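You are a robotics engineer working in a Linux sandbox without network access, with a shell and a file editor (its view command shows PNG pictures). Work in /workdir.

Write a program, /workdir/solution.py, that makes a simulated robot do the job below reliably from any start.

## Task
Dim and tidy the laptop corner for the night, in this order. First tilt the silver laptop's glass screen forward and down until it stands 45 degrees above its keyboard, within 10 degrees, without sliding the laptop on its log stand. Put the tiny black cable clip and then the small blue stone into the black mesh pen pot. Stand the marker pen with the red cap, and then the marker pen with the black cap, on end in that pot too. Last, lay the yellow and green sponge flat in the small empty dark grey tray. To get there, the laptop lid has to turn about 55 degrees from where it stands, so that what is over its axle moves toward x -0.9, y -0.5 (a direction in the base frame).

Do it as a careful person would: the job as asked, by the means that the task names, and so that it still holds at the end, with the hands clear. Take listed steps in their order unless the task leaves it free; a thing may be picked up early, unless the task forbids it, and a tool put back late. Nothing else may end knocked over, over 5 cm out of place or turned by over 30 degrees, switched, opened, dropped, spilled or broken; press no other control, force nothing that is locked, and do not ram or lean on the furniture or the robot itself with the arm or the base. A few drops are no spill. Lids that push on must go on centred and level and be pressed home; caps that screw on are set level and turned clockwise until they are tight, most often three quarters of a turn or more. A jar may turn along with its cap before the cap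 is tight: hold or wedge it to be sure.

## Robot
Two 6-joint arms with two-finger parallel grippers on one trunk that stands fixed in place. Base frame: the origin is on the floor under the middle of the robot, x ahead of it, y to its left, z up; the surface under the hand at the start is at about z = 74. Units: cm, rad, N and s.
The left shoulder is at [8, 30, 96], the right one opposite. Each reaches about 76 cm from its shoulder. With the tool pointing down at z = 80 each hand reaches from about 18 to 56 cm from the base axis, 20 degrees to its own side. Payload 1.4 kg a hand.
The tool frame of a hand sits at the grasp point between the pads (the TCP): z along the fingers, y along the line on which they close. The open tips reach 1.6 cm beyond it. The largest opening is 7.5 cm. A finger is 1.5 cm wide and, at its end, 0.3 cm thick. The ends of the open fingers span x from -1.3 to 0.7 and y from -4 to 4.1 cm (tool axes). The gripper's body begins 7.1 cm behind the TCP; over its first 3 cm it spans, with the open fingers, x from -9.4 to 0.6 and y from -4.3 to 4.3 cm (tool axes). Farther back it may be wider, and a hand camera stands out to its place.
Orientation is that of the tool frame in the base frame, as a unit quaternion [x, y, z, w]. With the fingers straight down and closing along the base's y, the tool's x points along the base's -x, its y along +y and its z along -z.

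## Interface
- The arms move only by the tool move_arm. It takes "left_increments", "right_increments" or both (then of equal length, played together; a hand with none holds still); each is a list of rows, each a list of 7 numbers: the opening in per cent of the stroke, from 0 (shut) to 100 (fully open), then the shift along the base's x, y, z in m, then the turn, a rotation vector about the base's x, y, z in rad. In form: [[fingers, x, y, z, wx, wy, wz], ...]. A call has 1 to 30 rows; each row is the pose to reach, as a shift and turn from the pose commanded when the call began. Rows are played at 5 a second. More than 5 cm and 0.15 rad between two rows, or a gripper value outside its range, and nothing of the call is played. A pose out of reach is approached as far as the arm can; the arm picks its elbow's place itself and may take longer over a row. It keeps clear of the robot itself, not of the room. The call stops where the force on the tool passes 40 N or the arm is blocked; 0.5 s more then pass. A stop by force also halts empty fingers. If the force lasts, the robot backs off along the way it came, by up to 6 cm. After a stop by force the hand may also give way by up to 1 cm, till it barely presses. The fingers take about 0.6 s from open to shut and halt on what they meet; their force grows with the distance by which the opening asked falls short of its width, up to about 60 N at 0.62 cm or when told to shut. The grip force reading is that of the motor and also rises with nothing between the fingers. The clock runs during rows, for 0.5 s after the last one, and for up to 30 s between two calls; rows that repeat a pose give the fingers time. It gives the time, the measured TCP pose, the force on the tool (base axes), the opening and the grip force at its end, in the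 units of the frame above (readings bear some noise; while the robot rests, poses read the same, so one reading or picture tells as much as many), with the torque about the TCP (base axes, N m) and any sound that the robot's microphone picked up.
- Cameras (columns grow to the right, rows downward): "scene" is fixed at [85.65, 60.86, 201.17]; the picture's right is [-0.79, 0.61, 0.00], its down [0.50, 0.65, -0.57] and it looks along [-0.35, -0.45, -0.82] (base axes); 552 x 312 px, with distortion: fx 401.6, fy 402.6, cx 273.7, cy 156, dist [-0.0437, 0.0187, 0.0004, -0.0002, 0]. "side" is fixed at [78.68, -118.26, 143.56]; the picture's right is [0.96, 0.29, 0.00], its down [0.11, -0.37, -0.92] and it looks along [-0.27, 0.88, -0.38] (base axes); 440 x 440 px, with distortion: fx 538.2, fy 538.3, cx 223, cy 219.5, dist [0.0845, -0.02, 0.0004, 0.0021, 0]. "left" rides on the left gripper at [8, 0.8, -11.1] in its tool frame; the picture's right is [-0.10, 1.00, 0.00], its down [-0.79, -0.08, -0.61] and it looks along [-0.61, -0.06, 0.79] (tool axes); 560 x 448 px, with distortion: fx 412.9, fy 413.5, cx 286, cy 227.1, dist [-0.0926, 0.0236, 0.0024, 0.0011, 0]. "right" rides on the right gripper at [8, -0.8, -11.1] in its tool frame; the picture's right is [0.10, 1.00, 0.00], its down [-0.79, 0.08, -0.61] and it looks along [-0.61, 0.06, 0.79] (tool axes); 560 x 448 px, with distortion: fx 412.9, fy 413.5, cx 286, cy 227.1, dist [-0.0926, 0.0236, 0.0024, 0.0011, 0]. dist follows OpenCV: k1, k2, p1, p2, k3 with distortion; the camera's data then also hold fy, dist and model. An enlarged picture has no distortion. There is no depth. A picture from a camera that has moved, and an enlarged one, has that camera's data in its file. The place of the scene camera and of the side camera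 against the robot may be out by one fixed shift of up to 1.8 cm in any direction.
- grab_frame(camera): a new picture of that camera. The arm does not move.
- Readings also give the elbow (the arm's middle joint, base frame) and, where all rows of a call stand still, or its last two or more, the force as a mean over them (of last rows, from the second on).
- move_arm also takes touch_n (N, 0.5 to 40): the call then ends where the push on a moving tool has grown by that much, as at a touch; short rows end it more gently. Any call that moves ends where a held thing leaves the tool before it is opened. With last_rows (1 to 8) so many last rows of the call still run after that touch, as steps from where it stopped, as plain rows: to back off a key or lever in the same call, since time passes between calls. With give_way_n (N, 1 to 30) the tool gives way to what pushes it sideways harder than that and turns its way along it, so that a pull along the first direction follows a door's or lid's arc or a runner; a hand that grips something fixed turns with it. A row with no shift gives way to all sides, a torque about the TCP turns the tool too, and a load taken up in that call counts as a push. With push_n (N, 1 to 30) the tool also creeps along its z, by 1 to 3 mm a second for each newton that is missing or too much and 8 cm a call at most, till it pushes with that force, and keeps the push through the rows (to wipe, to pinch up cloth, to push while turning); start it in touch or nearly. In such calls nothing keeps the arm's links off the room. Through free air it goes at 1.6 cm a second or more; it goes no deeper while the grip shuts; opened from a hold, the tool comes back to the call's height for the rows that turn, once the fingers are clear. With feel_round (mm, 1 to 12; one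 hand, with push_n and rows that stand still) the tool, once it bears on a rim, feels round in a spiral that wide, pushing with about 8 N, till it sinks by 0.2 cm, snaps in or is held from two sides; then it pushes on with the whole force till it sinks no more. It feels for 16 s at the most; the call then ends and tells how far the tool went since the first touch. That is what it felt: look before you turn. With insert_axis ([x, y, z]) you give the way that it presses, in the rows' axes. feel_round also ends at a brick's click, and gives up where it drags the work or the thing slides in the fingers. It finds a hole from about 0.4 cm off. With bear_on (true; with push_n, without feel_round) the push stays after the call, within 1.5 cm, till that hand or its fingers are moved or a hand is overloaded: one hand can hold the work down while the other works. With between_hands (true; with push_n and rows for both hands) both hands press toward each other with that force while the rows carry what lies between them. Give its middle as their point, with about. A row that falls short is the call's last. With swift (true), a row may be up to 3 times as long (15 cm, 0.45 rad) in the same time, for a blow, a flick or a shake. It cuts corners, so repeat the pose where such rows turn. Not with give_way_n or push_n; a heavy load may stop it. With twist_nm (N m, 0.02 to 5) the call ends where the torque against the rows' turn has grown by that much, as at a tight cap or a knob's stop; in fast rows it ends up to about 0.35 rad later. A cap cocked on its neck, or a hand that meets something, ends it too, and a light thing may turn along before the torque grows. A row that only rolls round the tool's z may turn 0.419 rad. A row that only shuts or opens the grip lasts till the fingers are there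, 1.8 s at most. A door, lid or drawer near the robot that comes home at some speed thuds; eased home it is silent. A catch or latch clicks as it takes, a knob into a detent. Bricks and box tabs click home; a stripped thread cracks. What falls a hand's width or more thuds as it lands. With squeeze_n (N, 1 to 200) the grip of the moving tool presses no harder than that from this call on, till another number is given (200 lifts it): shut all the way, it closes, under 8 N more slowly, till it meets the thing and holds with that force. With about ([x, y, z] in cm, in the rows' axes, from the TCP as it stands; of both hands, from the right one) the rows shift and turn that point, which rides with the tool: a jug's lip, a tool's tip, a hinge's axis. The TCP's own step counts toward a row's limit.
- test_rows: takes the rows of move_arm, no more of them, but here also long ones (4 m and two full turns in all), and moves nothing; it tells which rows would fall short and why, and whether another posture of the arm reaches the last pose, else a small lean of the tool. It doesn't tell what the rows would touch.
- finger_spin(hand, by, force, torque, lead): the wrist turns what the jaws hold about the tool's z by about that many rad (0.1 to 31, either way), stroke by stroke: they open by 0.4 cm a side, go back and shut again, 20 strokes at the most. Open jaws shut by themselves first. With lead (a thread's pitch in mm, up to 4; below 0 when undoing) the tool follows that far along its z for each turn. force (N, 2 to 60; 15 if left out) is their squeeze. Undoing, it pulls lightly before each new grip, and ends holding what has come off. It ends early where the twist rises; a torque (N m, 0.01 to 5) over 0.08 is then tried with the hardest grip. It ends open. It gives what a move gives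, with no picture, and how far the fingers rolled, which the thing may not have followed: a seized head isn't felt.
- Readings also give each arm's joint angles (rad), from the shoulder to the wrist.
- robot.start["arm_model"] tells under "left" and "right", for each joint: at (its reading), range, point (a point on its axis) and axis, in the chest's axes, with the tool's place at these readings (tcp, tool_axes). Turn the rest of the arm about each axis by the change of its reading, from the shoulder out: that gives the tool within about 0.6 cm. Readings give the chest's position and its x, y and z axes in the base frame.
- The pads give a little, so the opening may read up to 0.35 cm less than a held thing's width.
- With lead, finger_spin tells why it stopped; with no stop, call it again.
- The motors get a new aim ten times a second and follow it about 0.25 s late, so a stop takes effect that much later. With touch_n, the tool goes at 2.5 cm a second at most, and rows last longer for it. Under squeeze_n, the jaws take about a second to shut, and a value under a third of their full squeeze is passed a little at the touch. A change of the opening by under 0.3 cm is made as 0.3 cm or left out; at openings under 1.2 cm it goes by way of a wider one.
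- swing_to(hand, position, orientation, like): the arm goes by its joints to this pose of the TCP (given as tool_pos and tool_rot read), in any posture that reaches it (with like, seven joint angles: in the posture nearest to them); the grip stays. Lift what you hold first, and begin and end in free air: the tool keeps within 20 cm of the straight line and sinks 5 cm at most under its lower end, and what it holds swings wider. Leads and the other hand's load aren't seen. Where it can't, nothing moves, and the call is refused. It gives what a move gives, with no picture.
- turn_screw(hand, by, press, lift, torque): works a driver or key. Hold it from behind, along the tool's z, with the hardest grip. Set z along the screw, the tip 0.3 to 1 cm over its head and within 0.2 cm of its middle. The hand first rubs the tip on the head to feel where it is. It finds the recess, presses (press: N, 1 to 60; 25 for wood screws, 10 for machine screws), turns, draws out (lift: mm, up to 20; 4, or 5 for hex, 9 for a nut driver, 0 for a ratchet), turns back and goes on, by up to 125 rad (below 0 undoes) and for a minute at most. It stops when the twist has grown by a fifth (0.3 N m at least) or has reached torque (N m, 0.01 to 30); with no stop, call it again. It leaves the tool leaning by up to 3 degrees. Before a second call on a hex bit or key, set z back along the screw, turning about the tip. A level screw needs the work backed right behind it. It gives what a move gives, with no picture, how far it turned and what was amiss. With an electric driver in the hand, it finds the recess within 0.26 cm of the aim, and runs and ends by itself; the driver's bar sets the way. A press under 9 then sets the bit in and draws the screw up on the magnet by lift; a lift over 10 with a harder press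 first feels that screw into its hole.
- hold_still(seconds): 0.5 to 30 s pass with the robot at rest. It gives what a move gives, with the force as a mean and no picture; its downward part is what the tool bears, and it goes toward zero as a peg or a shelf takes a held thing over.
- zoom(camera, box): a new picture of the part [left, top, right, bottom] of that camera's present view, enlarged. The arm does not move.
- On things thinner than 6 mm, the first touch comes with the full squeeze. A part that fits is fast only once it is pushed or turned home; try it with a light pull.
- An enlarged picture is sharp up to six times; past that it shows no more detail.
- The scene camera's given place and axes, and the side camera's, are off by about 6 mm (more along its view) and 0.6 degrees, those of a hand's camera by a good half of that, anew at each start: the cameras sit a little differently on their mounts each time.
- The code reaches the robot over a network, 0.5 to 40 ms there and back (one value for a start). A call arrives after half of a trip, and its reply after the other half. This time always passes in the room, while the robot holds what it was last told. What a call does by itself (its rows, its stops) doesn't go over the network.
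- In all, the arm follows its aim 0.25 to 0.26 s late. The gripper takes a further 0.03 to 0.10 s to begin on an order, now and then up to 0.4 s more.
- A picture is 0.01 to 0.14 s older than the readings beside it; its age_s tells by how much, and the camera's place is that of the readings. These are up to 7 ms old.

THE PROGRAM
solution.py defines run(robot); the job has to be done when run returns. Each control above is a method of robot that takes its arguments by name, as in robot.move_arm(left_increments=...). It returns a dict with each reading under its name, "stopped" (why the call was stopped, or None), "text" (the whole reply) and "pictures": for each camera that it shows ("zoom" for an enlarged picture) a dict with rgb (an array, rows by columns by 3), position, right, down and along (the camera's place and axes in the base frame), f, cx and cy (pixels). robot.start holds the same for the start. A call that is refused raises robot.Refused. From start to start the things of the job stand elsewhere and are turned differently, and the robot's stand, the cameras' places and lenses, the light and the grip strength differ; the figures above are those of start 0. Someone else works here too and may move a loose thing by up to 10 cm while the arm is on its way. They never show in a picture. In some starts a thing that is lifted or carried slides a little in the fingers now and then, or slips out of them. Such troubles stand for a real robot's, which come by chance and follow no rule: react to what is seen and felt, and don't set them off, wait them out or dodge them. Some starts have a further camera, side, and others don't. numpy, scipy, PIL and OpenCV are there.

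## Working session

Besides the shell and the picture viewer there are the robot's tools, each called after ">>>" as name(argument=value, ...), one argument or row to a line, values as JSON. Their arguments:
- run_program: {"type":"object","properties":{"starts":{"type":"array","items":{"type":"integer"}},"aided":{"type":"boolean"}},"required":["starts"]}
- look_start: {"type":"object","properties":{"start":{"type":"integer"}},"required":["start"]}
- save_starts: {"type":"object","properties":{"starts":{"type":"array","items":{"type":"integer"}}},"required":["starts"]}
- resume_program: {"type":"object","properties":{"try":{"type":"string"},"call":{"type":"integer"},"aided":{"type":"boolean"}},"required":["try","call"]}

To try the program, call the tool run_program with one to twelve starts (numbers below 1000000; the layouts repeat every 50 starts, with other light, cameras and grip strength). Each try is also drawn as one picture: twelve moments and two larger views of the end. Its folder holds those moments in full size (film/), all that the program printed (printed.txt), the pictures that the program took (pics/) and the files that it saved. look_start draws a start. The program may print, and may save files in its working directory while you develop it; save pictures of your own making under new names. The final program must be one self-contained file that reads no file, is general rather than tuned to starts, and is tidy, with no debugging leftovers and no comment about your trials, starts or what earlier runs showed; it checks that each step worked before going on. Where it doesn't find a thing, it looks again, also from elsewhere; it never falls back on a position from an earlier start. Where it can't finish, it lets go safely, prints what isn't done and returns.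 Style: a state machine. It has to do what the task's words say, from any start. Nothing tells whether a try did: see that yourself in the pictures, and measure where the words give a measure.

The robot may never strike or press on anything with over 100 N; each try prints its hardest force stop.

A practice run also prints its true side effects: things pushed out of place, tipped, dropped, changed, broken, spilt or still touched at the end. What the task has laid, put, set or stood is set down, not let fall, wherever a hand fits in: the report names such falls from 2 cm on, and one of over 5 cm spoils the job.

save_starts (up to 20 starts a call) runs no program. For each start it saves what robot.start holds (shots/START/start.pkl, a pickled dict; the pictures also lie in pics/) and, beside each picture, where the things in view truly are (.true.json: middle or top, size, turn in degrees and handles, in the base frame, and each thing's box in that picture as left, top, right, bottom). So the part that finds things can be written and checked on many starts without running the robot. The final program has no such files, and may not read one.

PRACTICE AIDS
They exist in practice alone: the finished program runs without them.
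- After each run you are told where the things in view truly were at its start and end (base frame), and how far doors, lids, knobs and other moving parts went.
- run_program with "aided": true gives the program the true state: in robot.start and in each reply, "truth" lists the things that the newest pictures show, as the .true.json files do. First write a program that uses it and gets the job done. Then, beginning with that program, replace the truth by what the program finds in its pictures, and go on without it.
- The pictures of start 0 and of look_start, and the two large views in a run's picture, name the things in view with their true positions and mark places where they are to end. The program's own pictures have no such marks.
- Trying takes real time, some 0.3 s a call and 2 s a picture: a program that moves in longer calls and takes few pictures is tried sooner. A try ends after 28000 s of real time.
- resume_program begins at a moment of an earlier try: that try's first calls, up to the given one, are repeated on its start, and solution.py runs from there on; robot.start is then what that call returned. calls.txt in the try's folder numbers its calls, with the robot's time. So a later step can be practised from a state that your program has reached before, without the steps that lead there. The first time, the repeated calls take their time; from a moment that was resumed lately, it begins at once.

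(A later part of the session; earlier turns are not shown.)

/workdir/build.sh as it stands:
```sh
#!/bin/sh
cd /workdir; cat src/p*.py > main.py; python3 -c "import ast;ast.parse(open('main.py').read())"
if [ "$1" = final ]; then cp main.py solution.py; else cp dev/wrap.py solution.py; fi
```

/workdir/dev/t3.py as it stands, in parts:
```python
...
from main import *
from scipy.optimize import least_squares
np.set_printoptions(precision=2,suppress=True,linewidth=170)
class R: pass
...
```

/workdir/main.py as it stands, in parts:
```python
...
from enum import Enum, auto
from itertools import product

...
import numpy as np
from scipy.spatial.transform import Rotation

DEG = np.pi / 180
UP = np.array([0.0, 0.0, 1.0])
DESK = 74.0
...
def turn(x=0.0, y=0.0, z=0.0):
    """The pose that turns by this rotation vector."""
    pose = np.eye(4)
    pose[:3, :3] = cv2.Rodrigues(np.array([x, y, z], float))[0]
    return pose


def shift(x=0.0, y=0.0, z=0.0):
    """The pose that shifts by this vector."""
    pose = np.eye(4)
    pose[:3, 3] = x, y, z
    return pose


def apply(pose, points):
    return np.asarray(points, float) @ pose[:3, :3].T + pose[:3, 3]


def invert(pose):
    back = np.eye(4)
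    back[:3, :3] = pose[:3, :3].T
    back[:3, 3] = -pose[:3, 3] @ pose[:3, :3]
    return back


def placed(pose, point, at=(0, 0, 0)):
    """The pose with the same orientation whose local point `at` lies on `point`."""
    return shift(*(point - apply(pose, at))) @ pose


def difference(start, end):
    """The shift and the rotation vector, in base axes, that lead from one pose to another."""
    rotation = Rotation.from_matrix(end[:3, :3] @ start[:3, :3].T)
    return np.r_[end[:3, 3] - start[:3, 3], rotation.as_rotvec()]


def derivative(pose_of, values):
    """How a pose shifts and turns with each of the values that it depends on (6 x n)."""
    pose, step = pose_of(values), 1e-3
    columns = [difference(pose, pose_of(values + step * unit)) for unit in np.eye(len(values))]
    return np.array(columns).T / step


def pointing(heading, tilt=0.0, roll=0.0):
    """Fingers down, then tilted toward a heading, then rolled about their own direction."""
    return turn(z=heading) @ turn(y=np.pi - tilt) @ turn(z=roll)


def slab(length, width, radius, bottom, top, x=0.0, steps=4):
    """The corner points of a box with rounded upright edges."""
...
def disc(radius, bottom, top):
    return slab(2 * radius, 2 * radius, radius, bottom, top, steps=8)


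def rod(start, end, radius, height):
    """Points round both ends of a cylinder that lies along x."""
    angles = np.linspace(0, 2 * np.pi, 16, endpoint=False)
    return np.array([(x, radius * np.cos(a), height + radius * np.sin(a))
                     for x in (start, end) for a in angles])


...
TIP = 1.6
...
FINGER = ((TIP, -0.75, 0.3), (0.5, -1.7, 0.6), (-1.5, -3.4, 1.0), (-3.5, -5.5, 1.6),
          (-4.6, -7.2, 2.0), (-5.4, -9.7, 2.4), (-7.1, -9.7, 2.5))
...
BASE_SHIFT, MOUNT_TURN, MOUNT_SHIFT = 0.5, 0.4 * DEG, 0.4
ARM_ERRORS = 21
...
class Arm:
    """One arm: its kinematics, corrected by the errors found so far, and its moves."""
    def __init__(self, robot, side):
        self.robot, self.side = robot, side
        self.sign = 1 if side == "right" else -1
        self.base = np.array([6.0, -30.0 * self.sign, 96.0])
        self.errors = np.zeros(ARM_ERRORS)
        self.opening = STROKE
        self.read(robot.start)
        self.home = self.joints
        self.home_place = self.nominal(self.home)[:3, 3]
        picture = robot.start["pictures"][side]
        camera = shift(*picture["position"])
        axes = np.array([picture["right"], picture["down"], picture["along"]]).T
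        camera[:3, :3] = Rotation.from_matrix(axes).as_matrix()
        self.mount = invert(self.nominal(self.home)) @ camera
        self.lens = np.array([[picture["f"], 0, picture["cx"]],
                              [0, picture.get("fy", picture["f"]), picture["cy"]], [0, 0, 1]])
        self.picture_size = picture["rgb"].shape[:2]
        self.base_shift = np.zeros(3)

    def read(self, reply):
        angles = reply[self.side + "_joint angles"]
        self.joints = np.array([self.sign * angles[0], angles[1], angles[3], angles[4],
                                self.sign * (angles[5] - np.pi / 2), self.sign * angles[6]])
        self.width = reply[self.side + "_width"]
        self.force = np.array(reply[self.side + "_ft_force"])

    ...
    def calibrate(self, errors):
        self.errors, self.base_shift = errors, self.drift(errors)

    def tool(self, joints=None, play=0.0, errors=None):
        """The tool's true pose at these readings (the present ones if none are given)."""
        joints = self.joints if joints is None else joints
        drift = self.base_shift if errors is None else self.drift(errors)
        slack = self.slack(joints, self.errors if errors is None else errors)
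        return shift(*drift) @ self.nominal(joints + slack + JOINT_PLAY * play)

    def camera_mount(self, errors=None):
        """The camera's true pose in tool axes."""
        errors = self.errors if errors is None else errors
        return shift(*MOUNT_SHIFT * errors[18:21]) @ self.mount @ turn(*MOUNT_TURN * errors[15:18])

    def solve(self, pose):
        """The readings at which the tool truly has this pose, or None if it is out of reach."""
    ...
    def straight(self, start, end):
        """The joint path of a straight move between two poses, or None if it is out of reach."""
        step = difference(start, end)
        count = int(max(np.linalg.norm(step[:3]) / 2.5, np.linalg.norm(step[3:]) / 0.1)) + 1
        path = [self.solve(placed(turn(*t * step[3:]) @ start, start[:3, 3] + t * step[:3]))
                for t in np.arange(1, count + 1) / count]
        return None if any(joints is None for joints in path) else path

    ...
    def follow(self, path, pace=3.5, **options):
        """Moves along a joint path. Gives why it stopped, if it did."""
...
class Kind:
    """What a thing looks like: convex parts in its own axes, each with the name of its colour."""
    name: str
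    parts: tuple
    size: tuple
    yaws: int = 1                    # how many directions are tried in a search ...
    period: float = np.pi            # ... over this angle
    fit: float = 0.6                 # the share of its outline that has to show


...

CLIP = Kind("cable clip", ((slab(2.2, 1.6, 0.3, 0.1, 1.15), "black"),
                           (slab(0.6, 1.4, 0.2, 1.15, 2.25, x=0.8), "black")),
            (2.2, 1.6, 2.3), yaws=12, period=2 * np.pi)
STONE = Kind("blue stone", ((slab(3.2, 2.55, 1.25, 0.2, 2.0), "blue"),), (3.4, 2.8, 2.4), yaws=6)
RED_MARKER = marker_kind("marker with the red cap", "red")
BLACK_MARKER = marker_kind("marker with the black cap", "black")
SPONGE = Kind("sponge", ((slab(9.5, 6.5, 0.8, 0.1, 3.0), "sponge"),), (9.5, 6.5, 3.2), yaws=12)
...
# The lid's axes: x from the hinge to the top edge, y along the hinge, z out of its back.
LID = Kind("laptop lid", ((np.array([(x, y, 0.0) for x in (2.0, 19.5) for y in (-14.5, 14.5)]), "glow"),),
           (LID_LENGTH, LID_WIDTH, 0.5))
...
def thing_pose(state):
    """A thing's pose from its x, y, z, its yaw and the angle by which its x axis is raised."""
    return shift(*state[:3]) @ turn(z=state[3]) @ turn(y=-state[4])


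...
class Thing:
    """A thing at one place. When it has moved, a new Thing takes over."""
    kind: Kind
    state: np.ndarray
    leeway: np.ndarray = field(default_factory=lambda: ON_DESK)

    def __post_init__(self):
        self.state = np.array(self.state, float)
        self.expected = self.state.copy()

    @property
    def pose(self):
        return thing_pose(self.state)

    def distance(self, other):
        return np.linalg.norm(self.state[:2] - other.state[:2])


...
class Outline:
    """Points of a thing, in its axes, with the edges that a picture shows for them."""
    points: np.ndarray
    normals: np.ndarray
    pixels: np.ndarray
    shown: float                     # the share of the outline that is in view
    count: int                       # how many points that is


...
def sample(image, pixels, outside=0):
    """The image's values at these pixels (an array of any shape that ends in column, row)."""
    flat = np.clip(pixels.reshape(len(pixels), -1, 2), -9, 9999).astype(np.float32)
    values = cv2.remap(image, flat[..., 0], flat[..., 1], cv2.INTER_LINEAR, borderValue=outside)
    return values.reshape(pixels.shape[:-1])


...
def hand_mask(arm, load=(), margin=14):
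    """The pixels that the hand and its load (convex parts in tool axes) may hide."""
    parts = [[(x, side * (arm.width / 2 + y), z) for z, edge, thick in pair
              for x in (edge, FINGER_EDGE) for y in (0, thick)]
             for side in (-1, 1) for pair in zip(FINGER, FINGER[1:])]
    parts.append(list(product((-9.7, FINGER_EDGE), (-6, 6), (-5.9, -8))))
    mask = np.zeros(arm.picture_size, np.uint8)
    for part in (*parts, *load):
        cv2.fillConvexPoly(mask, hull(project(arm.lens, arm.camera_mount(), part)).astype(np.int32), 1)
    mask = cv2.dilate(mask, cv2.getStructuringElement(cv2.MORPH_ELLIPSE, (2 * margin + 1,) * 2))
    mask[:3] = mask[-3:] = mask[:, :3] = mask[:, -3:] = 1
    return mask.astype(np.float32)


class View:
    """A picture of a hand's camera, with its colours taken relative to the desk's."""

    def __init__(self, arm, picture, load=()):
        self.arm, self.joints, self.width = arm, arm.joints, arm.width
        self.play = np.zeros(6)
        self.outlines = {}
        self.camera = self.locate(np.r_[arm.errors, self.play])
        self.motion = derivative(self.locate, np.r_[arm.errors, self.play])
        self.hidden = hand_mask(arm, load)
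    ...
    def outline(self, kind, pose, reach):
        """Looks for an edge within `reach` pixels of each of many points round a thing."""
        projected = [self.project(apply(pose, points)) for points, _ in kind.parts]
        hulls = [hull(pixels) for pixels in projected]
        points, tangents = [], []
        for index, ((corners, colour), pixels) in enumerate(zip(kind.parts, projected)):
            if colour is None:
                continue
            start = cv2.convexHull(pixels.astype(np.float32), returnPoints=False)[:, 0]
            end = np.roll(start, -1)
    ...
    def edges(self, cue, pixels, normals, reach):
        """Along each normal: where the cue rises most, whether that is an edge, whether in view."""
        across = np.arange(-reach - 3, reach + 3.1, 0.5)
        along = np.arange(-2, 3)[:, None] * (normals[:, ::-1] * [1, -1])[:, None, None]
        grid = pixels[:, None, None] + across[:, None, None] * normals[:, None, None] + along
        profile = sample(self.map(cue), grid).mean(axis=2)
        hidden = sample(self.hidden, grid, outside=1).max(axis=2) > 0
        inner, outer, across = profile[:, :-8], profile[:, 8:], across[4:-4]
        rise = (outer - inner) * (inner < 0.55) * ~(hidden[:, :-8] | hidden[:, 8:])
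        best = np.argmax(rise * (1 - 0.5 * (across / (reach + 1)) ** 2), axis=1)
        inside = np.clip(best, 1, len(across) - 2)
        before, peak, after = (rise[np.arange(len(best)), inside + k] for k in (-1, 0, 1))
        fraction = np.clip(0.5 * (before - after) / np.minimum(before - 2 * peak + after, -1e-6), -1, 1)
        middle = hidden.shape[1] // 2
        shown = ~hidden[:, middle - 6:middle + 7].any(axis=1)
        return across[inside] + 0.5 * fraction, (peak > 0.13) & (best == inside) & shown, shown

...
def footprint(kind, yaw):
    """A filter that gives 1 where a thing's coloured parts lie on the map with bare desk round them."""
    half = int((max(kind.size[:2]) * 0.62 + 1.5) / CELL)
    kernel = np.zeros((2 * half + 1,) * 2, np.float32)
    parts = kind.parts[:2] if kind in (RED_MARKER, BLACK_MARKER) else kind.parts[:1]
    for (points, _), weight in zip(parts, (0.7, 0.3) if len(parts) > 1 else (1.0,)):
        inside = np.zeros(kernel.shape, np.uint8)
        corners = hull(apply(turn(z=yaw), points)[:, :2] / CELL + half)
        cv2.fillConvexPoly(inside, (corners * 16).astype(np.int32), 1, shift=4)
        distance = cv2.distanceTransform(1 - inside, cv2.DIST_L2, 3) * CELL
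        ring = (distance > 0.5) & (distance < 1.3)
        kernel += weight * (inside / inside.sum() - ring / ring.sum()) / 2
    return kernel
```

View /workdir/view/a.png

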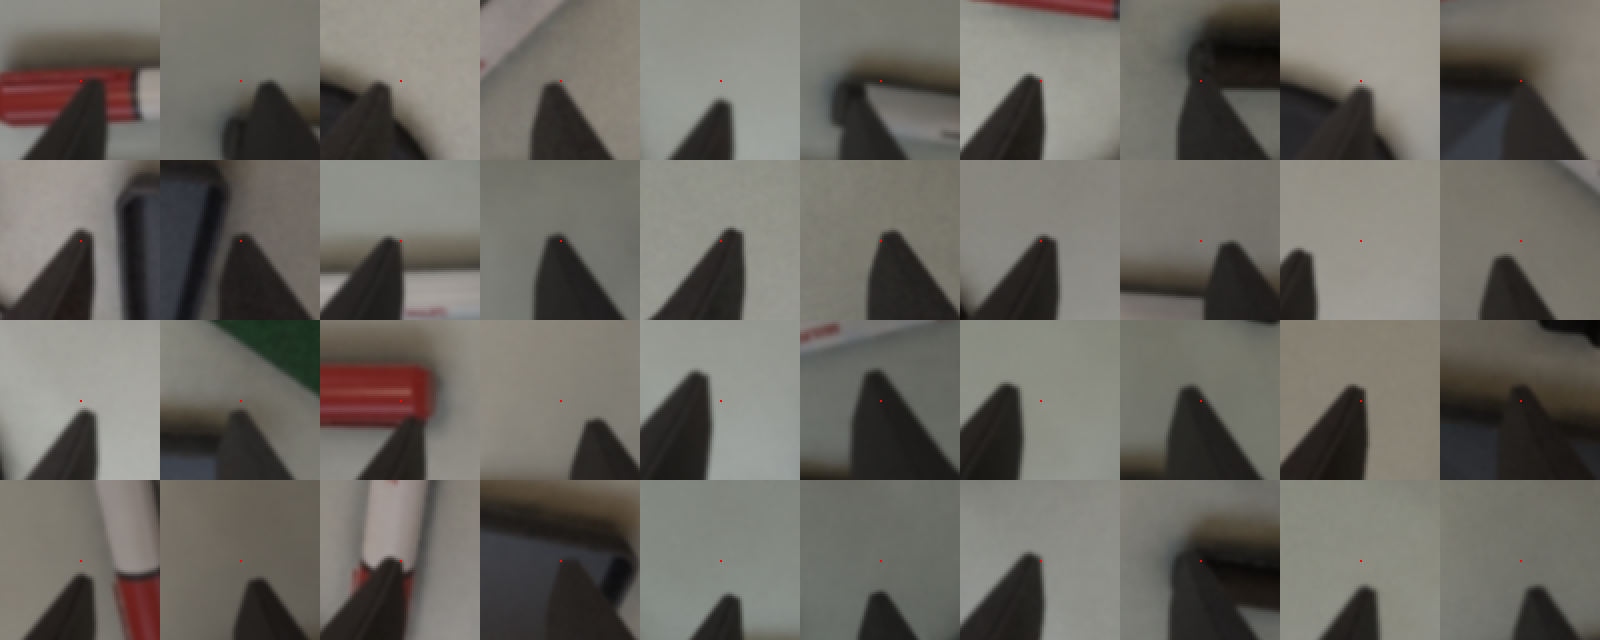

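```bash
cd /workdir && python3 - <<'E'
s=open('src/p1_geometry.py').read()
s=s.replace("from itertools import product","from functools import lru_cache\nfrom itertools import product")
s=s.replace("from scipy.spatial.transform import Rotation","from scipy.optimize import least_squares\nfrom scipy.spatial.transform import Rotation")
s=s.replace('''    rotation = Rotation.from_matrix(end[:3, :3] @ start[:3, :3].T)
    return np.r_[end[:3, 3] - start[:3, 3], rotation.as_rotvec()]
''','''    rotation = Rotation.from_matrix(end[:3, :3] @ start[:3, :3].T)
    return np.r_[end[:3, 3] - start[:3, 3], rotation.as_rotvec()]


def wrapped(angle, period=2 * np.pi):
    return (angle + period / 2) % period - period / 2


def toward(heading):
    return np.array([np.cos(heading), np.sin(heading), 0.0])
''')
open('src/p1_geometry.py','w').write(s)
s=open('src/p2_arm.py').read()
s=s.replace("        self.base_shift = np.zeros(3)\n","        self.mount_leeway = MOUNT_SHIFT\n        self.base_shift = np.zeros(3)\n")
s=s.replace("return shift(*MOUNT_SHIFT * errors[18:21]) @ self.mount @ turn(*MOUNT_TURN * errors[15:18])","return shift(*self.mount_leeway * errors[18:21]) @ turn(*MOUNT_TURN * errors[15:18]) @ self.mount")
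open('src/p2_arm.py','w').write(s)
E
cat > src/p3_vision.py <<'E'
# ----------------------------------------------------------------------------------- things

@dataclass(frozen=True, eq=False)
class Kind:
    """What a thing looks like: convex parts in its own axes, each with the name of its colour."""
    name: str
    parts: tuple
    size: tuple
    yaws: int = 1                    # how many directions are tried in a search ...
    period: float = np.pi            # ... over this angle, after which it looks the same
    cue: str = "shade"               # the map that rises across its outline


MARKER_AXIS, MARKER_END, MARKER_RADIUS = 0.9, 6.72, 0.95
POT_RADIUS, POT_WALL, POT_FLOOR, POT_HEIGHT = 4.05, 0.35, 0.4, 9.8
TRAY_FLOOR = 0.3
LID_LENGTH, LID_WIDTH, HINGE_HEIGHT = 22.2, 31.5, 84.7
PAGE_BOTTOM, PAGE_TOP, PAGE_WIDTH = 2.0, 19.5, 30.6       # the white page on the screen


def marker_kind(name, colour):
    """A marker lies along x with its cap ahead; its other end has the cap's colour too."""
    parts = ((rod(1.95, 6.66, MARKER_RADIUS, MARKER_AXIS), colour),
             (rod(-MARKER_END, -6.03, 0.84, MARKER_AXIS), "any"),
             (rod(-6.03, 1.95, 0.86, MARKER_AXIS), None))
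    return Kind(name, parts, (13.5, 1.9, 1.85), yaws=48, period=2 * np.pi)


CLIP = Kind("cable clip", ((slab(2.2, 1.6, 0.3, 0.1, 1.15), "black"),
                           (slab(0.6, 1.4, 0.2, 1.15, 2.25, x=0.8), "any")),
            (2.2, 1.6, 2.3), yaws=12, period=2 * np.pi)
STONE = Kind("blue stone", ((slab(3.2, 2.55, 1.25, 0.2, 2.0), "blue"),), (3.4, 2.8, 2.4), yaws=6)
RED_MARKER = marker_kind("marker with the red cap", "red")
BLACK_MARKER = marker_kind("marker with the black cap", "black")
MARKERS = (RED_MARKER, BLACK_MARKER)
SPONGE = Kind("sponge", ((slab(9.5, 6.5, 0.8, 0.1, 3.0), "sponge"),), (9.5, 6.5, 3.2), yaws=12)
TRAY = Kind("tray", ((slab(12.9, 8.4, 0.75, 0.1, 1.4), "grey"),), (12.9, 8.4, 1.5), yaws=18)
POT = Kind("pen pot", ((disc(POT_RADIUS, 0.0, POT_HEIGHT), "mesh"),), (8.1, 8.1, POT_HEIGHT))
# The lid's axes: x from the hinge to the top edge, y along the hinge, z out of its back.
LID = Kind("laptop lid", ((np.array(list(product((PAGE_BOTTOM, PAGE_TOP), (-PAGE_WIDTH / 2, PAGE_WIDTH / 2), (0,)))),
                           "glow"),), (LID_LENGTH, LID_WIDTH, 0.5), cue="gloom")
DESK_KINDS = (POT, SPONGE, TRAY, RED_MARKER, BLACK_MARKER, STONE, CLIP)

# How far the five numbers of a thing's state may be from where they were first thought to be.
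ON_DESK = np.array([30.0, 30.0, 0.03, 1.0, 1e-3])
ON_STAND = np.array([30.0, 30.0, 0.3, 1.0, 1.0])


def thing_pose(state):
    """A thing's pose from its x, y, z, its yaw and the angle by which its x axis is raised."""
    return shift(*state[:3]) @ turn(z=state[3]) @ turn(y=-state[4])


@dataclass(eq=False)
class Thing:
    """A thing at one place. When it has moved, a new Thing takes over."""
    kind: Kind
    state: np.ndarray

    def __post_init__(self):
        self.state = np.array(self.state, float)
        self.leeway = ON_STAND if self.kind is LID else ON_DESK
        self.expected = np.r_[self.state[:2], HINGE_HEIGHT if self.kind is LID else DESK, self.state[3:]]

    @property
    def pose(self):
        return thing_pose(self.state)

    @property
    def motion(self):
        """How it shifts and turns with each number of its state (6 x 5)."""
        motion = np.eye(6, 5)
        motion[3:, 3:] = np.c_[UP, toward(self.state[3] - np.pi / 2)]
        return motion

    def copy(self):
        return Thing(self.kind, self.state)

    def distance(self, other):
        return np.linalg.norm(self.state[:2] - other.state[:2])

    def covers(self, point, margin):
        return np.all(np.abs(apply(invert(self.pose), point)[:2]) < np.array(self.kind.size[:2]) / 2 + margin)


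@dataclass
class Outline:
    """Points of a thing, in its axes, with the edges that a picture shows for them."""
    points: np.ndarray
    normals: np.ndarray
    pixels: np.ndarray
    parts: np.ndarray                # the part that each point belongs to
    tried: np.ndarray                # for each part, how many points were in view
    shown: float                     # the share of the whole outline that is in view


# --------------------------------------------------------------------------------- pictures

CELL = 0.3
MAP_X, MAP_Y = np.meshgrid(np.arange(12, 78, CELL), np.arange(-66, 14, CELL))
EDGE_NOISE = 2.0


def ramp(values, low, high):
    return np.clip((np.float32(values) - low) / (high - low), 0, 1)


def sample(image, pixels, outside=0):
    """The image's values at these pixels (an array of any shape that ends in column, row)."""
    flat = np.clip(pixels.reshape(len(pixels), -1, 2), -9, 9999).astype(np.float32)
    values = cv2.remap(image, flat[..., 0], flat[..., 1], cv2.INTER_LINEAR, borderValue=outside)
    return values.reshape(pixels.shape[:-1] + image.shape[2:])


def hull(pixels):
    return cv2.convexHull(np.clip(pixels, -5000, 5000).astype(np.float32))


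def round_brush(radius):
    return cv2.getStructuringElement(cv2.MORPH_ELLIPSE, (2 * radius + 1,) * 2)


def project(lens, camera, points):
    local = apply(invert(camera), points)
    return local[..., :2] / np.maximum(local[..., 2:], 1.0) * lens.diagonal()[:2] + lens[:2, 2]


def silhouette(arm, camera, parts, margin):
    """The pixels that these convex parts cover, with a margin."""
    mask = np.zeros(arm.picture_size, np.uint8)
    for part in parts:
        cv2.fillConvexPoly(mask, hull(project(arm.lens, camera, part)).astype(np.int32), 1)
    return cv2.dilate(mask, round_brush(margin)).astype(np.float32)


def hand_mask(arm, width, load=()):
    """The pixels that the hand and its load (convex parts in tool axes) may hide."""
    parts = [[(x, side * (width / 2 + y), z) for z, edge, thick in pair
              for x in (edge, FINGER_EDGE) for y in (0, thick)]
             for side in (-1, 1) for pair in zip(FINGER, FINGER[1:])]
    parts.append(list(product((-9.7, FINGER_EDGE), (-6, 6), (-5.9, -8))))
    mask = silhouette(arm, arm.camera_mount(), (*parts, *load), int(6 + 30 * arm.mount_leeway))
    mask[:3] = mask[-3:] = mask[:, :3] = mask[:, -3:] = 1
    return mask


class View:
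    """A picture of a hand's camera, with its colours taken relative to the desk's."""

    def __init__(self, arm, picture, load=()):
        self.arm, self.joints, self.width, self.load = arm, arm.joints, arm.width, load
        self.play = np.zeros(6)
        self.outlines = {}
        self.maps = {}
        self.reset()
        rgb = cv2.undistort(picture["rgb"], arm.lens, np.array(picture.get("dist", np.zeros(5)), float))
        self.rgb = cv2.GaussianBlur(rgb, (0, 0), 1.0)
        self.desk_colour = self.find_desk_colour()

    def reset(self):
        """Takes the camera's place and the hidden pixels from the arm's present calibration."""
        values = np.r_[self.arm.errors, self.play]
        self.camera, self.motion = self.locate(values), derivative(self.locate, values)
        self.hidden = hand_mask(self.arm, self.width, self.load)

    def locate(self, values):
        errors, play = values[:ARM_ERRORS], values[ARM_ERRORS:]
        return self.arm.tool(self.joints, play, errors) @ self.arm.camera_mount(errors)

    def hide(self, points):
        self.hidden = np.maximum(self.hidden, silhouette(self.arm, self.camera, [points], 5))

    def project(self, points):
        return project(self.arm.lens, self.camera, points)

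    def rays(self, pixels):
        return np.c_[pixels, np.ones(len(pixels))] @ np.linalg.inv(self.arm.lens).T @ self.camera[:3, :3].T

    def find_desk_colour(self):
        rows, columns = 4 * np.array(np.nonzero(self.hidden[::4, ::4] == 0))
        rays = self.rays(np.c_[columns, rows])
        spots = self.camera[:3, 3] + rays * (DESK - self.camera[2, 3]) / np.minimum(rays[:, 2:], -0.01)
        on_desk = (spots[:, 0] > 18) & (spots[:, 0] < 64) & (np.abs(spots[:, 1] + 25) < 32)
        if on_desk.sum() < 300:
            return np.array([140.0, 138.0, 128.0])
        colours = self.rgb[rows[on_desk], columns[on_desk]].astype(float)
        brightness = colours[:, 2]
        return np.median(colours[brightness >= 0.8 * np.percentile(brightness, 80)], axis=0) + 1

    def map(self, name):
        """For each pixel, from 0 to 1, how well it has the named colour or quality."""
        if name not in self.maps:
            red, green, blue = cv2.split((self.rgb / self.desk_colour + 0.02).astype(np.float32))
            neutral = ramp(green / blue, 1.45, 1.25) * ramp(red / green, 1.6, 1.35)
            recipes = {
                "shade": lambda: blue,
                "gloom": lambda: ramp(self.rgb.min(axis=2), 255, 0),
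                "glow": lambda: ramp(self.rgb.min(axis=2), 170, 220),
                "tone": lambda: np.log(self.rgb.astype(np.float32) + 12) / 3,
                "red": lambda: ramp(red / green, 1.4, 1.9) * ramp(green / blue, 1.6, 1.3) * ramp(red, .2, .35),
                "sponge": lambda: ramp(green / blue, 1.15, 1.35) * ramp(red / green, 1.55, 1.35) * ramp(blue, .6, .45),
                "no sponge": lambda: 1 - self.map("sponge"),
                "grey": lambda: ramp(np.maximum(red, green), .68, .5) * neutral,
                "black": lambda: ramp(np.maximum(red, green), .55, .35) * neutral,
                "mesh": lambda: ramp(cv2.blur(green, (7, 7)), .8, .6),
                "blue": lambda: ramp(green, .65, .45) * ramp(blue / red, 1.0, 1.25),
                "desk": lambda: ramp(blue, .42, .58) * ramp(blue, 1.5, 1.3) * ramp(red / blue, 1.6, 1.35),
            }
            self.maps[name] = recipes[name]()
        return self.maps[name]

    def outline(self, thing, reach):
        """Looks for an edge within `reach` pixels of each of many points round a thing."""
        kind, pose = thing.kind, thing.pose
        projected = [self.project(apply(pose, points)) for points, _ in kind.parts]
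        hulls = [hull(pixels) for pixels in projected]
        points, tangents, parts = [], [], []
        for index, ((corners, colour), pixels) in enumerate(zip(kind.parts, projected)):
            if colour is None:
                continue
            start = cv2.convexHull(pixels.astype(np.float32), returnPoints=False)[:, 0]
            end = np.roll(start, -1)
            sides = pixels[end] - pixels[start]
            lengths = np.linalg.norm(sides, axis=1) + 1e-6
            way = np.r_[0, np.cumsum(lengths)]
            count = int(np.clip(way[-1] / 5, 12, 48))
            spots = (np.arange(count) + 0.5) * way[-1] / count
            side = np.searchsorted(way, spots) - 1
            share = ((spots - way[side]) / lengths[side])[:, None]
            ring = corners[start[side]] * (1 - share) + corners[end[side]] * share
            bare = [all(cv2.pointPolygonTest(other, tuple(pixel), True) < 1.5
                        for other in hulls[:index] + hulls[index + 1:])
                    for pixel in self.project(apply(pose, ring))]
            bare[0] = True
            points.append(ring[bare])
            tangents.append((sides[side] / lengths[side, None])[bare])
            parts += [index] * sum(bare)
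        points, normals, parts = np.vstack(points), np.vstack(tangents)[:, ::-1] * [1, -1], np.array(parts)
        pixels = self.project(apply(pose, points))
        offsets, found, shown = self.edges(kind.cue, pixels, normals, reach)
        pixels = pixels + offsets[:, None] * normals
        return Outline(points[found], normals[found], pixels[found], parts[found],
                       np.bincount(parts[shown], minlength=len(kind.parts)), shown.mean())

    def edges(self, cue, pixels, normals, reach):
        """Along each normal: where the cue rises most, whether that is an edge, whether in view."""
        across = np.arange(-reach - 3, reach + 3.1, 0.5)
        along = np.arange(-2, 3)[:, None] * (normals[:, ::-1] * [1, -1])[:, None, None]
        grid = pixels[:, None, None] + across[:, None, None] * normals[:, None, None] + along
        profile = sample(self.map(cue), grid).mean(axis=2)
        hidden = sample(self.hidden, grid, outside=1).max(axis=2) > 0
        inner, outer, across = profile[:, :-8], profile[:, 8:], across[4:-4]
        rise = np.linalg.norm(outer - inner, axis=2) if cue == "tone" else (outer - inner) * (inner < 0.55)
        rise = rise * ~(hidden[:, :-8] | hidden[:, 8:])
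        best = np.argmax(rise * (1 - 0.5 * (across / (reach + 1)) ** 2), axis=1)
        inside = np.clip(best, 1, len(across) - 2)
        before, peak, after = (rise[np.arange(len(best)), inside + k] for k in (-1, 0, 1))
        fraction = np.clip(0.5 * (before - after) / np.minimum(before - 2 * peak + after, -1e-6), -1, 1)
        middle = hidden.shape[1] // 2
        shown = ~hidden[:, middle - 6:middle + 7].any(axis=1)
        return across[inside] + 0.5 * fraction, (peak > 0.11) & (best == inside) & shown, shown

    def misfit(self, outline, thing):
        """How many pixels each point lies off its edge, and how that grows with the thing's state
        and as the camera shifts and turns."""
        points = apply(thing.pose, outline.points)
        local = apply(invert(self.camera), points)
        scaled = outline.normals * self.arm.lens.diagonal()[:2]
        slope = np.c_[scaled, -(scaled * local[:, :2]).sum(axis=1) / local[:, 2]] / local[:, 2:]
        slope = slope @ self.camera[:3, :3].T
        errors = ((self.project(points) - outline.pixels) * outline.normals).sum(axis=1)
        return (errors, np.c_[slope, np.cross(points - thing.state[:3], slope)] @ thing.motion,
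                -np.c_[slope, np.cross(points - self.camera[:3, 3], slope)])

    def colours(self, thing):
        """How well points inside a thing's main part, where they are in view, have its colour."""
        points, colour = thing.kind.parts[0]
        pixels = self.project(apply(thing.pose, points))
        inner = pixels.mean(axis=0) + np.array([.2, .45, .7])[:, None, None] * (pixels - pixels.mean(axis=0))
        return sample(self.map(colour), inner)[sample(self.hidden, inner, outside=1) == 0]

    def sees(self, thing):
        """The share of a thing's corners that lie in the clear part of the picture."""
        corners = apply(thing.pose, np.vstack([points for points, _ in thing.kind.parts]))
        return np.mean(sample(self.hidden, self.project(corners), outside=1) == 0)


def weights(errors, scale):
    """Weights that give little say to edges which lie far off."""
    return 1 / (1 + (errors / scale) ** 2) / EDGE_NOISE ** 2


def refine(thing, views, reaches, leeway):
    """Moves a thing, within a leeway round where it is, till its outline fits these pictures."""
    start = thing.state.copy()
    for reach in reaches:
        outlines = [view.outline(thing, reach) for view in views]
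        for _ in range(3):
            matrix, pull = np.diag(leeway ** -2.0), (thing.state - start) / leeway ** 2
            for view, outline in zip(views, outlines):
                errors, rows, _ = view.misfit(outline, thing)
                weighted = rows.T * weights(errors, max(reach / 3, 1))
                matrix, pull = matrix + weighted @ rows, pull + weighted @ errors
            thing.state -= np.linalg.solve(matrix, pull)
    return thing


def match(thing, views):
    """From 0 to 1, how well these pictures bear out a thing's edges and colour."""
    count = len(thing.kind.parts)
    support, tried, shown = np.zeros(count), np.zeros(count), 0.0
    for view in views:
        outline = view.outline(thing, 4)
        scale = view.arm.lens[0, 0] / np.linalg.norm(thing.state[:3] - view.camera[:3, 3])
        near = np.exp(-(view.misfit(outline, thing)[0] / max(0.15 * scale, 2.2)) ** 4)
        support += np.bincount(outline.parts, near, count)
        tried += outline.tried
        shown += outline.shown
    colours = np.concatenate([view.colours(thing) for view in views] + [[0.0]])
    if tried[0] < 6:
        return 0.0
    say = np.minimum(tried, 8) * np.r_[2.0, np.ones(count - 1)]
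    edges = (support / np.maximum(tried, 1)) @ say / say.sum()
    return edges * min(1.0, colours.mean() / 0.6) * min(1.0, shown + 0.45)


def from_above(views, colour, height):
    """For each view, a colour laid on a level plane in the cells of the desk's map, and where it shows."""
    cells = np.dstack([MAP_X, MAP_Y, np.full(MAP_X.shape, height)])
    pixels = [view.project(cells) for view in views]
    return (np.array([sample(view.map(colour), at) for view, at in zip(views, pixels)]),
            np.array([1 - sample(view.hidden, at, outside=1) for view, at in zip(views, pixels)]))


def evidence(views, colour, height):
    """For each cell of the map, from -1 to 1, whether the views agree that it has this colour."""
    values, shown = from_above(views, colour, height)
    return ((2 * values - 1) * shown).sum(axis=0) / np.maximum(shown.sum(axis=0), 1)


@lru_cache(maxsize=None)
def footprint(kind, yaw):
    """A filter that gives 1 where a thing's coloured parts lie on the map with bare desk round them."""
    half = int((max(kind.size[:2]) * 0.62 + 1.5) / CELL)
    kernel = np.zeros((2 * half + 1,) * 2, np.float32)
    for (points, _), weight in zip(kind.parts, (0.7, 0.3) if kind in MARKERS else (1.0,)):
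        inside = np.zeros(kernel.shape, np.uint8)
        corners = hull(apply(turn(z=yaw), points)[:, :2] / CELL + half)
        cv2.fillConvexPoly(inside, (corners * 16).astype(np.int32), 1, shift=4)
        distance = cv2.distanceTransform(1 - inside, cv2.DIST_L2, 3) * CELL
        ring = (distance > 0.5) & (distance < 1.3)
        kernel += weight * (inside / inside.sum() - ring / ring.sum()) / 2
    return kernel


def search(kind, views, most=5):
    """The places on the desk where these pictures may show a thing, as (match, Thing), the best first."""
    body, colour = kind.parts[0]
    levels = (0.5, 4.5, 8.5) if kind is POT else (body[:, 2].mean(),)
    seen = np.min([evidence(views, colour, DESK + level) for level in levels], axis=0)
    yaws = np.arange(kind.yaws) * kind.period / kind.yaws
    scores = np.array([cv2.filter2D(seen, -1, footprint(kind, yaw), borderType=cv2.BORDER_CONSTANT)
                       for yaw in yaws])
    best, finds = scores.max(axis=0), []
    for _ in range(most):
        cell = np.unravel_index(best.argmax(), best.shape)
        if best[cell] < 0.3:
            break
        best[np.hypot(MAP_X - MAP_X[cell], MAP_Y - MAP_Y[cell]) < 0.6 * kind.size[1] + 1] = 0
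        yaw = yaws[scores[:, cell[0], cell[1]].argmax()]
        seeds = [Thing(kind, (MAP_X[cell], MAP_Y[cell], DESK, yaw + extra, 0))
                 for extra in np.arange(0, kind.period - 0.1, np.pi / 2 if kind is CLIP else np.pi)]
        useful = [view for view in views if view.sees(seeds[0]) > 0.15]
        leeway = np.array([1.0, 1.0, 0.6 if len(views) == 1 else 0.1, 0.4, 1e-3])
        options = [(match(refine(seed, useful, (10, 7, 4), leeway), useful), seed) for seed in seeds]
        finds.append(max(options, key=lambda option: option[0]))
    return sorted(finds, key=lambda find: -find[0])


def search_lid(view):
    """The lid whose lit screen fits this picture best, as (match, Thing), or (0, None)."""
    lit = ((view.map("glow") > 0.5) & (view.hidden == 0)).astype(np.uint8)
    border = cv2.dilate(view.hidden, round_brush(3))
    middle = np.array([PAGE_TOP + PAGE_BOTTOM, 0]) / 2
    half = np.array([PAGE_TOP - PAGE_BOTTOM, PAGE_WIDTH]) / 2
    finds = [(0.0, None)]
    for contour in cv2.findContours(lit, cv2.RETR_EXTERNAL, cv2.CHAIN_APPROX_NONE)[0]:
        area, pixels = cv2.contourArea(contour), contour[::4, 0].astype(float)
        rays = view.rays(pixels[sample(border, pixels) == 0])
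        if area < 4000 or len(rays) < 30:
            continue

        def off_the_page(state):
            back = invert(thing_pose(state))
            eye, slant = apply(back, view.camera[:3, 3]), rays @ back[:3, :3].T
            depth = -eye[2] / slant[:, 2]
            outside = (np.abs(eye[:2] + depth[:, None] * slant[:, :2] - middle) - half).max(axis=1)
            return np.r_[outside * 50 / np.abs(depth), 3 * (state[2] - HINGE_HEIGHT)]

        ray = view.rays(pixels.mean(axis=0)[None])[0]
        centre = view.camera[:3, 3] + ray * view.arm.lens[0, 0] * np.sqrt(3 * half.prod() / area)
        for angle, slant in product((50 * DEG, 100 * DEG), (-0.5, 0.0, 0.5)):
            yaw = np.arctan2(-ray[1], -ray[0]) % (2 * np.pi) + slant
            hinge = centre - middle[0] * np.cos(angle) * toward(yaw)
            state = least_squares(off_the_page, (*hinge[:2], HINGE_HEIGHT, yaw, angle),
                                  loss="soft_l1", f_scale=0.3, max_nfev=40).x
            if 0.2 < state[4] < 2.3 and abs(state[2] - HINGE_HEIGHT) < 3:
                lid = refine(Thing(LID, state), [view], (6, 3), np.array([2, 2, 0.5, 0.1, 0.1]))
                finds.append((match(lid, [view]), lid))
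    return max(finds, key=lambda find: find[0])


def find_fingertips(views):
    """Corrects a camera's place on its hand by where these pictures show the open fingers' tips."""
    arm = views[0].arm
    brightest = np.sort([view.map("shade") for view in views], axis=0)[-2]
    tips = np.array([(FINGER_EDGE, side * (views[0].width / 2 + 0.15), TIP) for side in (-1, 1)])
    seen = []
    for guess in project(arm.lens, arm.mount, tips).astype(int):
        left, top = guess - 50
        _, labels = cv2.connectedComponents((brightest[top:top + 100, left:left + 100] < 0.6).astype(np.uint8))
        rows, columns = np.nonzero(labels == np.bincount(labels[-1], labels[-1] > 0).argmax())
        if not 5 < rows.min() < 90 or columns[rows < rows.min() + 10].std() > 5:
            return
        seen.append((left + columns[rows < rows.min() + 3].mean(), top + rows.min() - 0.5))
    offset = least_squares(lambda by: (project(arm.lens, shift(*by) @ arm.mount, tips) - seen).ravel(),
                           np.zeros(3)).x
    if np.linalg.norm(offset) < 2:
        arm.mount, arm.mount_leeway = shift(*offset) @ arm.mount, 0.1
        for view in views:
            view.reset()


E
cat > src/p4_scene.py <<'E'
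# ------------------------------------------------------------------------------------ scene

SURE = 0.55                          # the match from which a thing counts as seen
NEARBY = np.array([1.0, 1.0, 0.3, 0.3, 1e-3])


class Scene:
    """What all the pictures tell together: where the things are and how the arms err."""

    def __init__(self, arms):
        self.arms = arms
        self.views = []
        self.things = {}
        self.clutter = np.full(MAP_X.shape, 99.0, np.float32)

    def attach(self, thing, view, sighting):
        """Counts the edges round a sighting in one picture as those of this thing."""
        view.outlines[thing] = view.outline(sighting, 3)

    def adjust(self, scales=(6, 3, 2)):
        """Fits the arms' errors, each picture's joint play and all things to all edges seen."""
        views = [view for view in self.views if view.outlines]
        things = list(dict.fromkeys(thing for view in views for thing in view.outlines))
        sizes = [ARM_ERRORS] * len(self.arms) + [6] * len(views) + [5] * len(things)
        slots = dict(zip([*self.arms, *views, *things], np.split(np.arange(sum(sizes)), np.cumsum(sizes))))
        stiffness = np.concatenate([np.ones(sum(sizes) - 5 * len(things))] + [t.leeway ** -2.0 for t in things])
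        for scale in scales:
            strain = np.concatenate([arm.errors for arm in self.arms] + [view.play for view in views]
                                    + [thing.state - thing.expected for thing in things])
            matrix, pull = np.diag(stiffness), stiffness * strain
            for view in views:
                for thing, outline in view.outlines.items():
                    errors, by_state, by_camera = view.misfit(outline, thing)
                    rows = np.c_[by_camera @ view.motion, by_state]
                    slot = np.r_[slots[view.arm], slots[view], slots[thing]]
                    weighted = rows.T * weights(errors, scale)
                    matrix[np.ix_(slot, slot)] += weighted @ rows
                    pull[slot] += weighted @ errors
            step = -np.linalg.solve(matrix, pull)
            for arm in self.arms:
                arm.calibrate(arm.errors + step[slots[arm]])
            for thing in things:
                thing.state += step[slots[thing]]
            for view in views:
                view.play += step[slots[view]]
            for view in self.views:
                view.camera = view.locate(np.r_[view.arm.errors, view.play])

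    def survey(self, views):
        """Calibrates an arm on the plainest things in its pictures, then finds all things in them."""
        find_fingertips(views)
        self.views += views
        for kind in (SPONGE, TRAY, RED_MARKER, STONE):
            finds = [(view, sighting) for view in views
                     for quality, sighting in search(kind, [view], most=2)[:1] if quality > SURE]
            if len(finds) < 2:
                continue
            thing = min((s for _, s in finds), key=lambda a: sum(a.distance(b) for _, b in finds)).copy()
            for view, sighting in finds:
                turned = wrapped(sighting.state[3] - thing.state[3], kind.period)
                if sighting.distance(thing) < 7 and (abs(turned) < 0.4 or kind is STONE):
                    sighting.state[3] = thing.state[3] + turned
                    self.attach(thing, view, sighting)
        self.adjust((200, 60, 20, 8, 4, 2, 2))
        for view in views:
            view.outlines.clear()
        for kind in DESK_KINDS:
            self.find(kind, views)
        self.adjust()
        self.map_clutter(views)

    def find(self, kind, views):
        """Searches these pictures for a thing, and takes note of it where it is found."""
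        others = [thing for other, thing in self.things.items() if other not in (kind, LID)]
        for quality, thing in search(kind, views):
            if quality > SURE and not any(other.covers(thing.state[:3], 0.3) for other in others):
                self.things[kind] = thing
                for view in views:
                    self.confirm(kind, view)
                return thing
        return None

    def confirm(self, kind, view):
        """The thing as this picture shows it, if it shows it about where it was."""
        thing = self.things.get(kind)
        if thing is None or view.sees(thing) < 0.25:
            return None
        sighting = refine(thing.copy(), [view], (12, 7, 4), NEARBY)
        seen = match(sighting, [view]) > SURE
        if seen:
            if sighting.distance(thing) > 1.0:
                thing = self.things[kind] = sighting.copy()
            self.attach(thing, view, sighting)
        if kind is POT and (seen or view.sees(thing) < 0.6):
            view.hide(apply(thing.pose, kind.parts[0][0]))
        return sighting if seen else None

    def find_lid(self, view):
        """The lid as this picture shows it, or None."""
        quality, sighting = search_lid(view)
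        if quality < SURE:
            return None
        self.views.append(view)
        self.attach(self.things.setdefault(LID, sighting.copy()), view, sighting)
        self.adjust((100, 30, 10, 4, 2))
        return sighting

    def map_clutter(self, views):
        """Finds, for each cell, how far it is from anything that is neither bare desk nor a known thing."""
        values, shown = from_above(views, "desk", DESK)
        bare = ((values * shown).max(axis=0) > 0.5).astype(np.uint8)
        known = np.zeros_like(bare)
        for kind, thing in self.things.items():
            if kind is not LID:
                corners = apply(thing.pose, slab(*kind.size[:2], 0.5, 0, 0))[:, :2]
                cv2.fillConvexPoly(known, hull((corners - [MAP_X[0, 0], MAP_Y[0, 0]]) / CELL).astype(np.int32), 1)
        known = cv2.dilate(known, round_brush(7))
        bare = cv2.morphologyEx(bare | known | (MAP_X < 23), cv2.MORPH_CLOSE, round_brush(3))
        _, labels = cv2.connectedComponents(cv2.morphologyEx(bare, cv2.MORPH_OPEN, round_brush(4)))
        free = np.isin(labels, labels[(known > 0) & (labels > 0)]).astype(np.uint8)
        self.clutter = CELL * (cv2.distanceTransform(free, cv2.DIST_L2, 3)
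                               - cv2.distanceTransform(1 - free, cv2.DIST_L2, 3))


E
cat > dev/rec.py <<'E'
import pickle, numpy as np
class Rec:
    """Records every call; hides the truth from the program."""
    def __init__(s,robot):
        s._r=robot; s.Refused=robot.Refused; s.log=[dict(name='start',args={},r=robot.start)]; s.truth=robot.start.get('truth'); s.start={k:v for k,v in robot.start.items() if k!='truth'}
    def __getattr__(s,name):
        def call(**k):
            r=getattr(s._r,name)(**k); s.log.append(dict(name=name,args=k,r=r))
            if 'truth' in r: s.truth=r['truth']
            return {k:v for k,v in r.items() if k!='truth'}
        return call
    def save(s): pickle.dump(s.log,open('log.pkl','wb'))
E
./build.sh && cat > solution.py <<'E'
import sys,pickle; sys.path[:0]=['/workdir','/workdir/dev']
from main import *
from rec import Rec
SURVEY=((40,-28,96,0,.4),(40,-24,100,1.2,.4),(32,-44,98,.8,-.1),(26,-42,95,.7,.3),(24,-30,97,.2,0),(22,-10,98,.3,0),(30,-22,100,-.7,.1),(32,-26,100,-1.1,.3))
def run(robot):
    robot=Rec(robot); A=Arm(robot,'right'); L=Arm(robot,'left')
    def go(A,x,y,z,h,t):
        q=A.solve(placed(pointing(h,t),np.array([x,y,z],float))); assert q is not None,(x,y,z,h,t)
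        s=A.follow([q,q]); robot.grab_frame(camera=A.side)
    try:
        L.follow(L.straight(L.tool(),placed(L.tool(),np.array([26,L.tool()[1,3],95.]))))
        for p in SURVEY: go(A,*p)
        go(A,32,-14,100,.9,.85); go(A,34,-8,100,1.0,.75); go(A,30,-30,98,0,0)
        go(L,27,20,103,.2,.85); go(L,28,34,103,-.2,.8); go(L,29,12,102,.5,.75)
    finally: robot.save()
E
```

```text
(no output)
```

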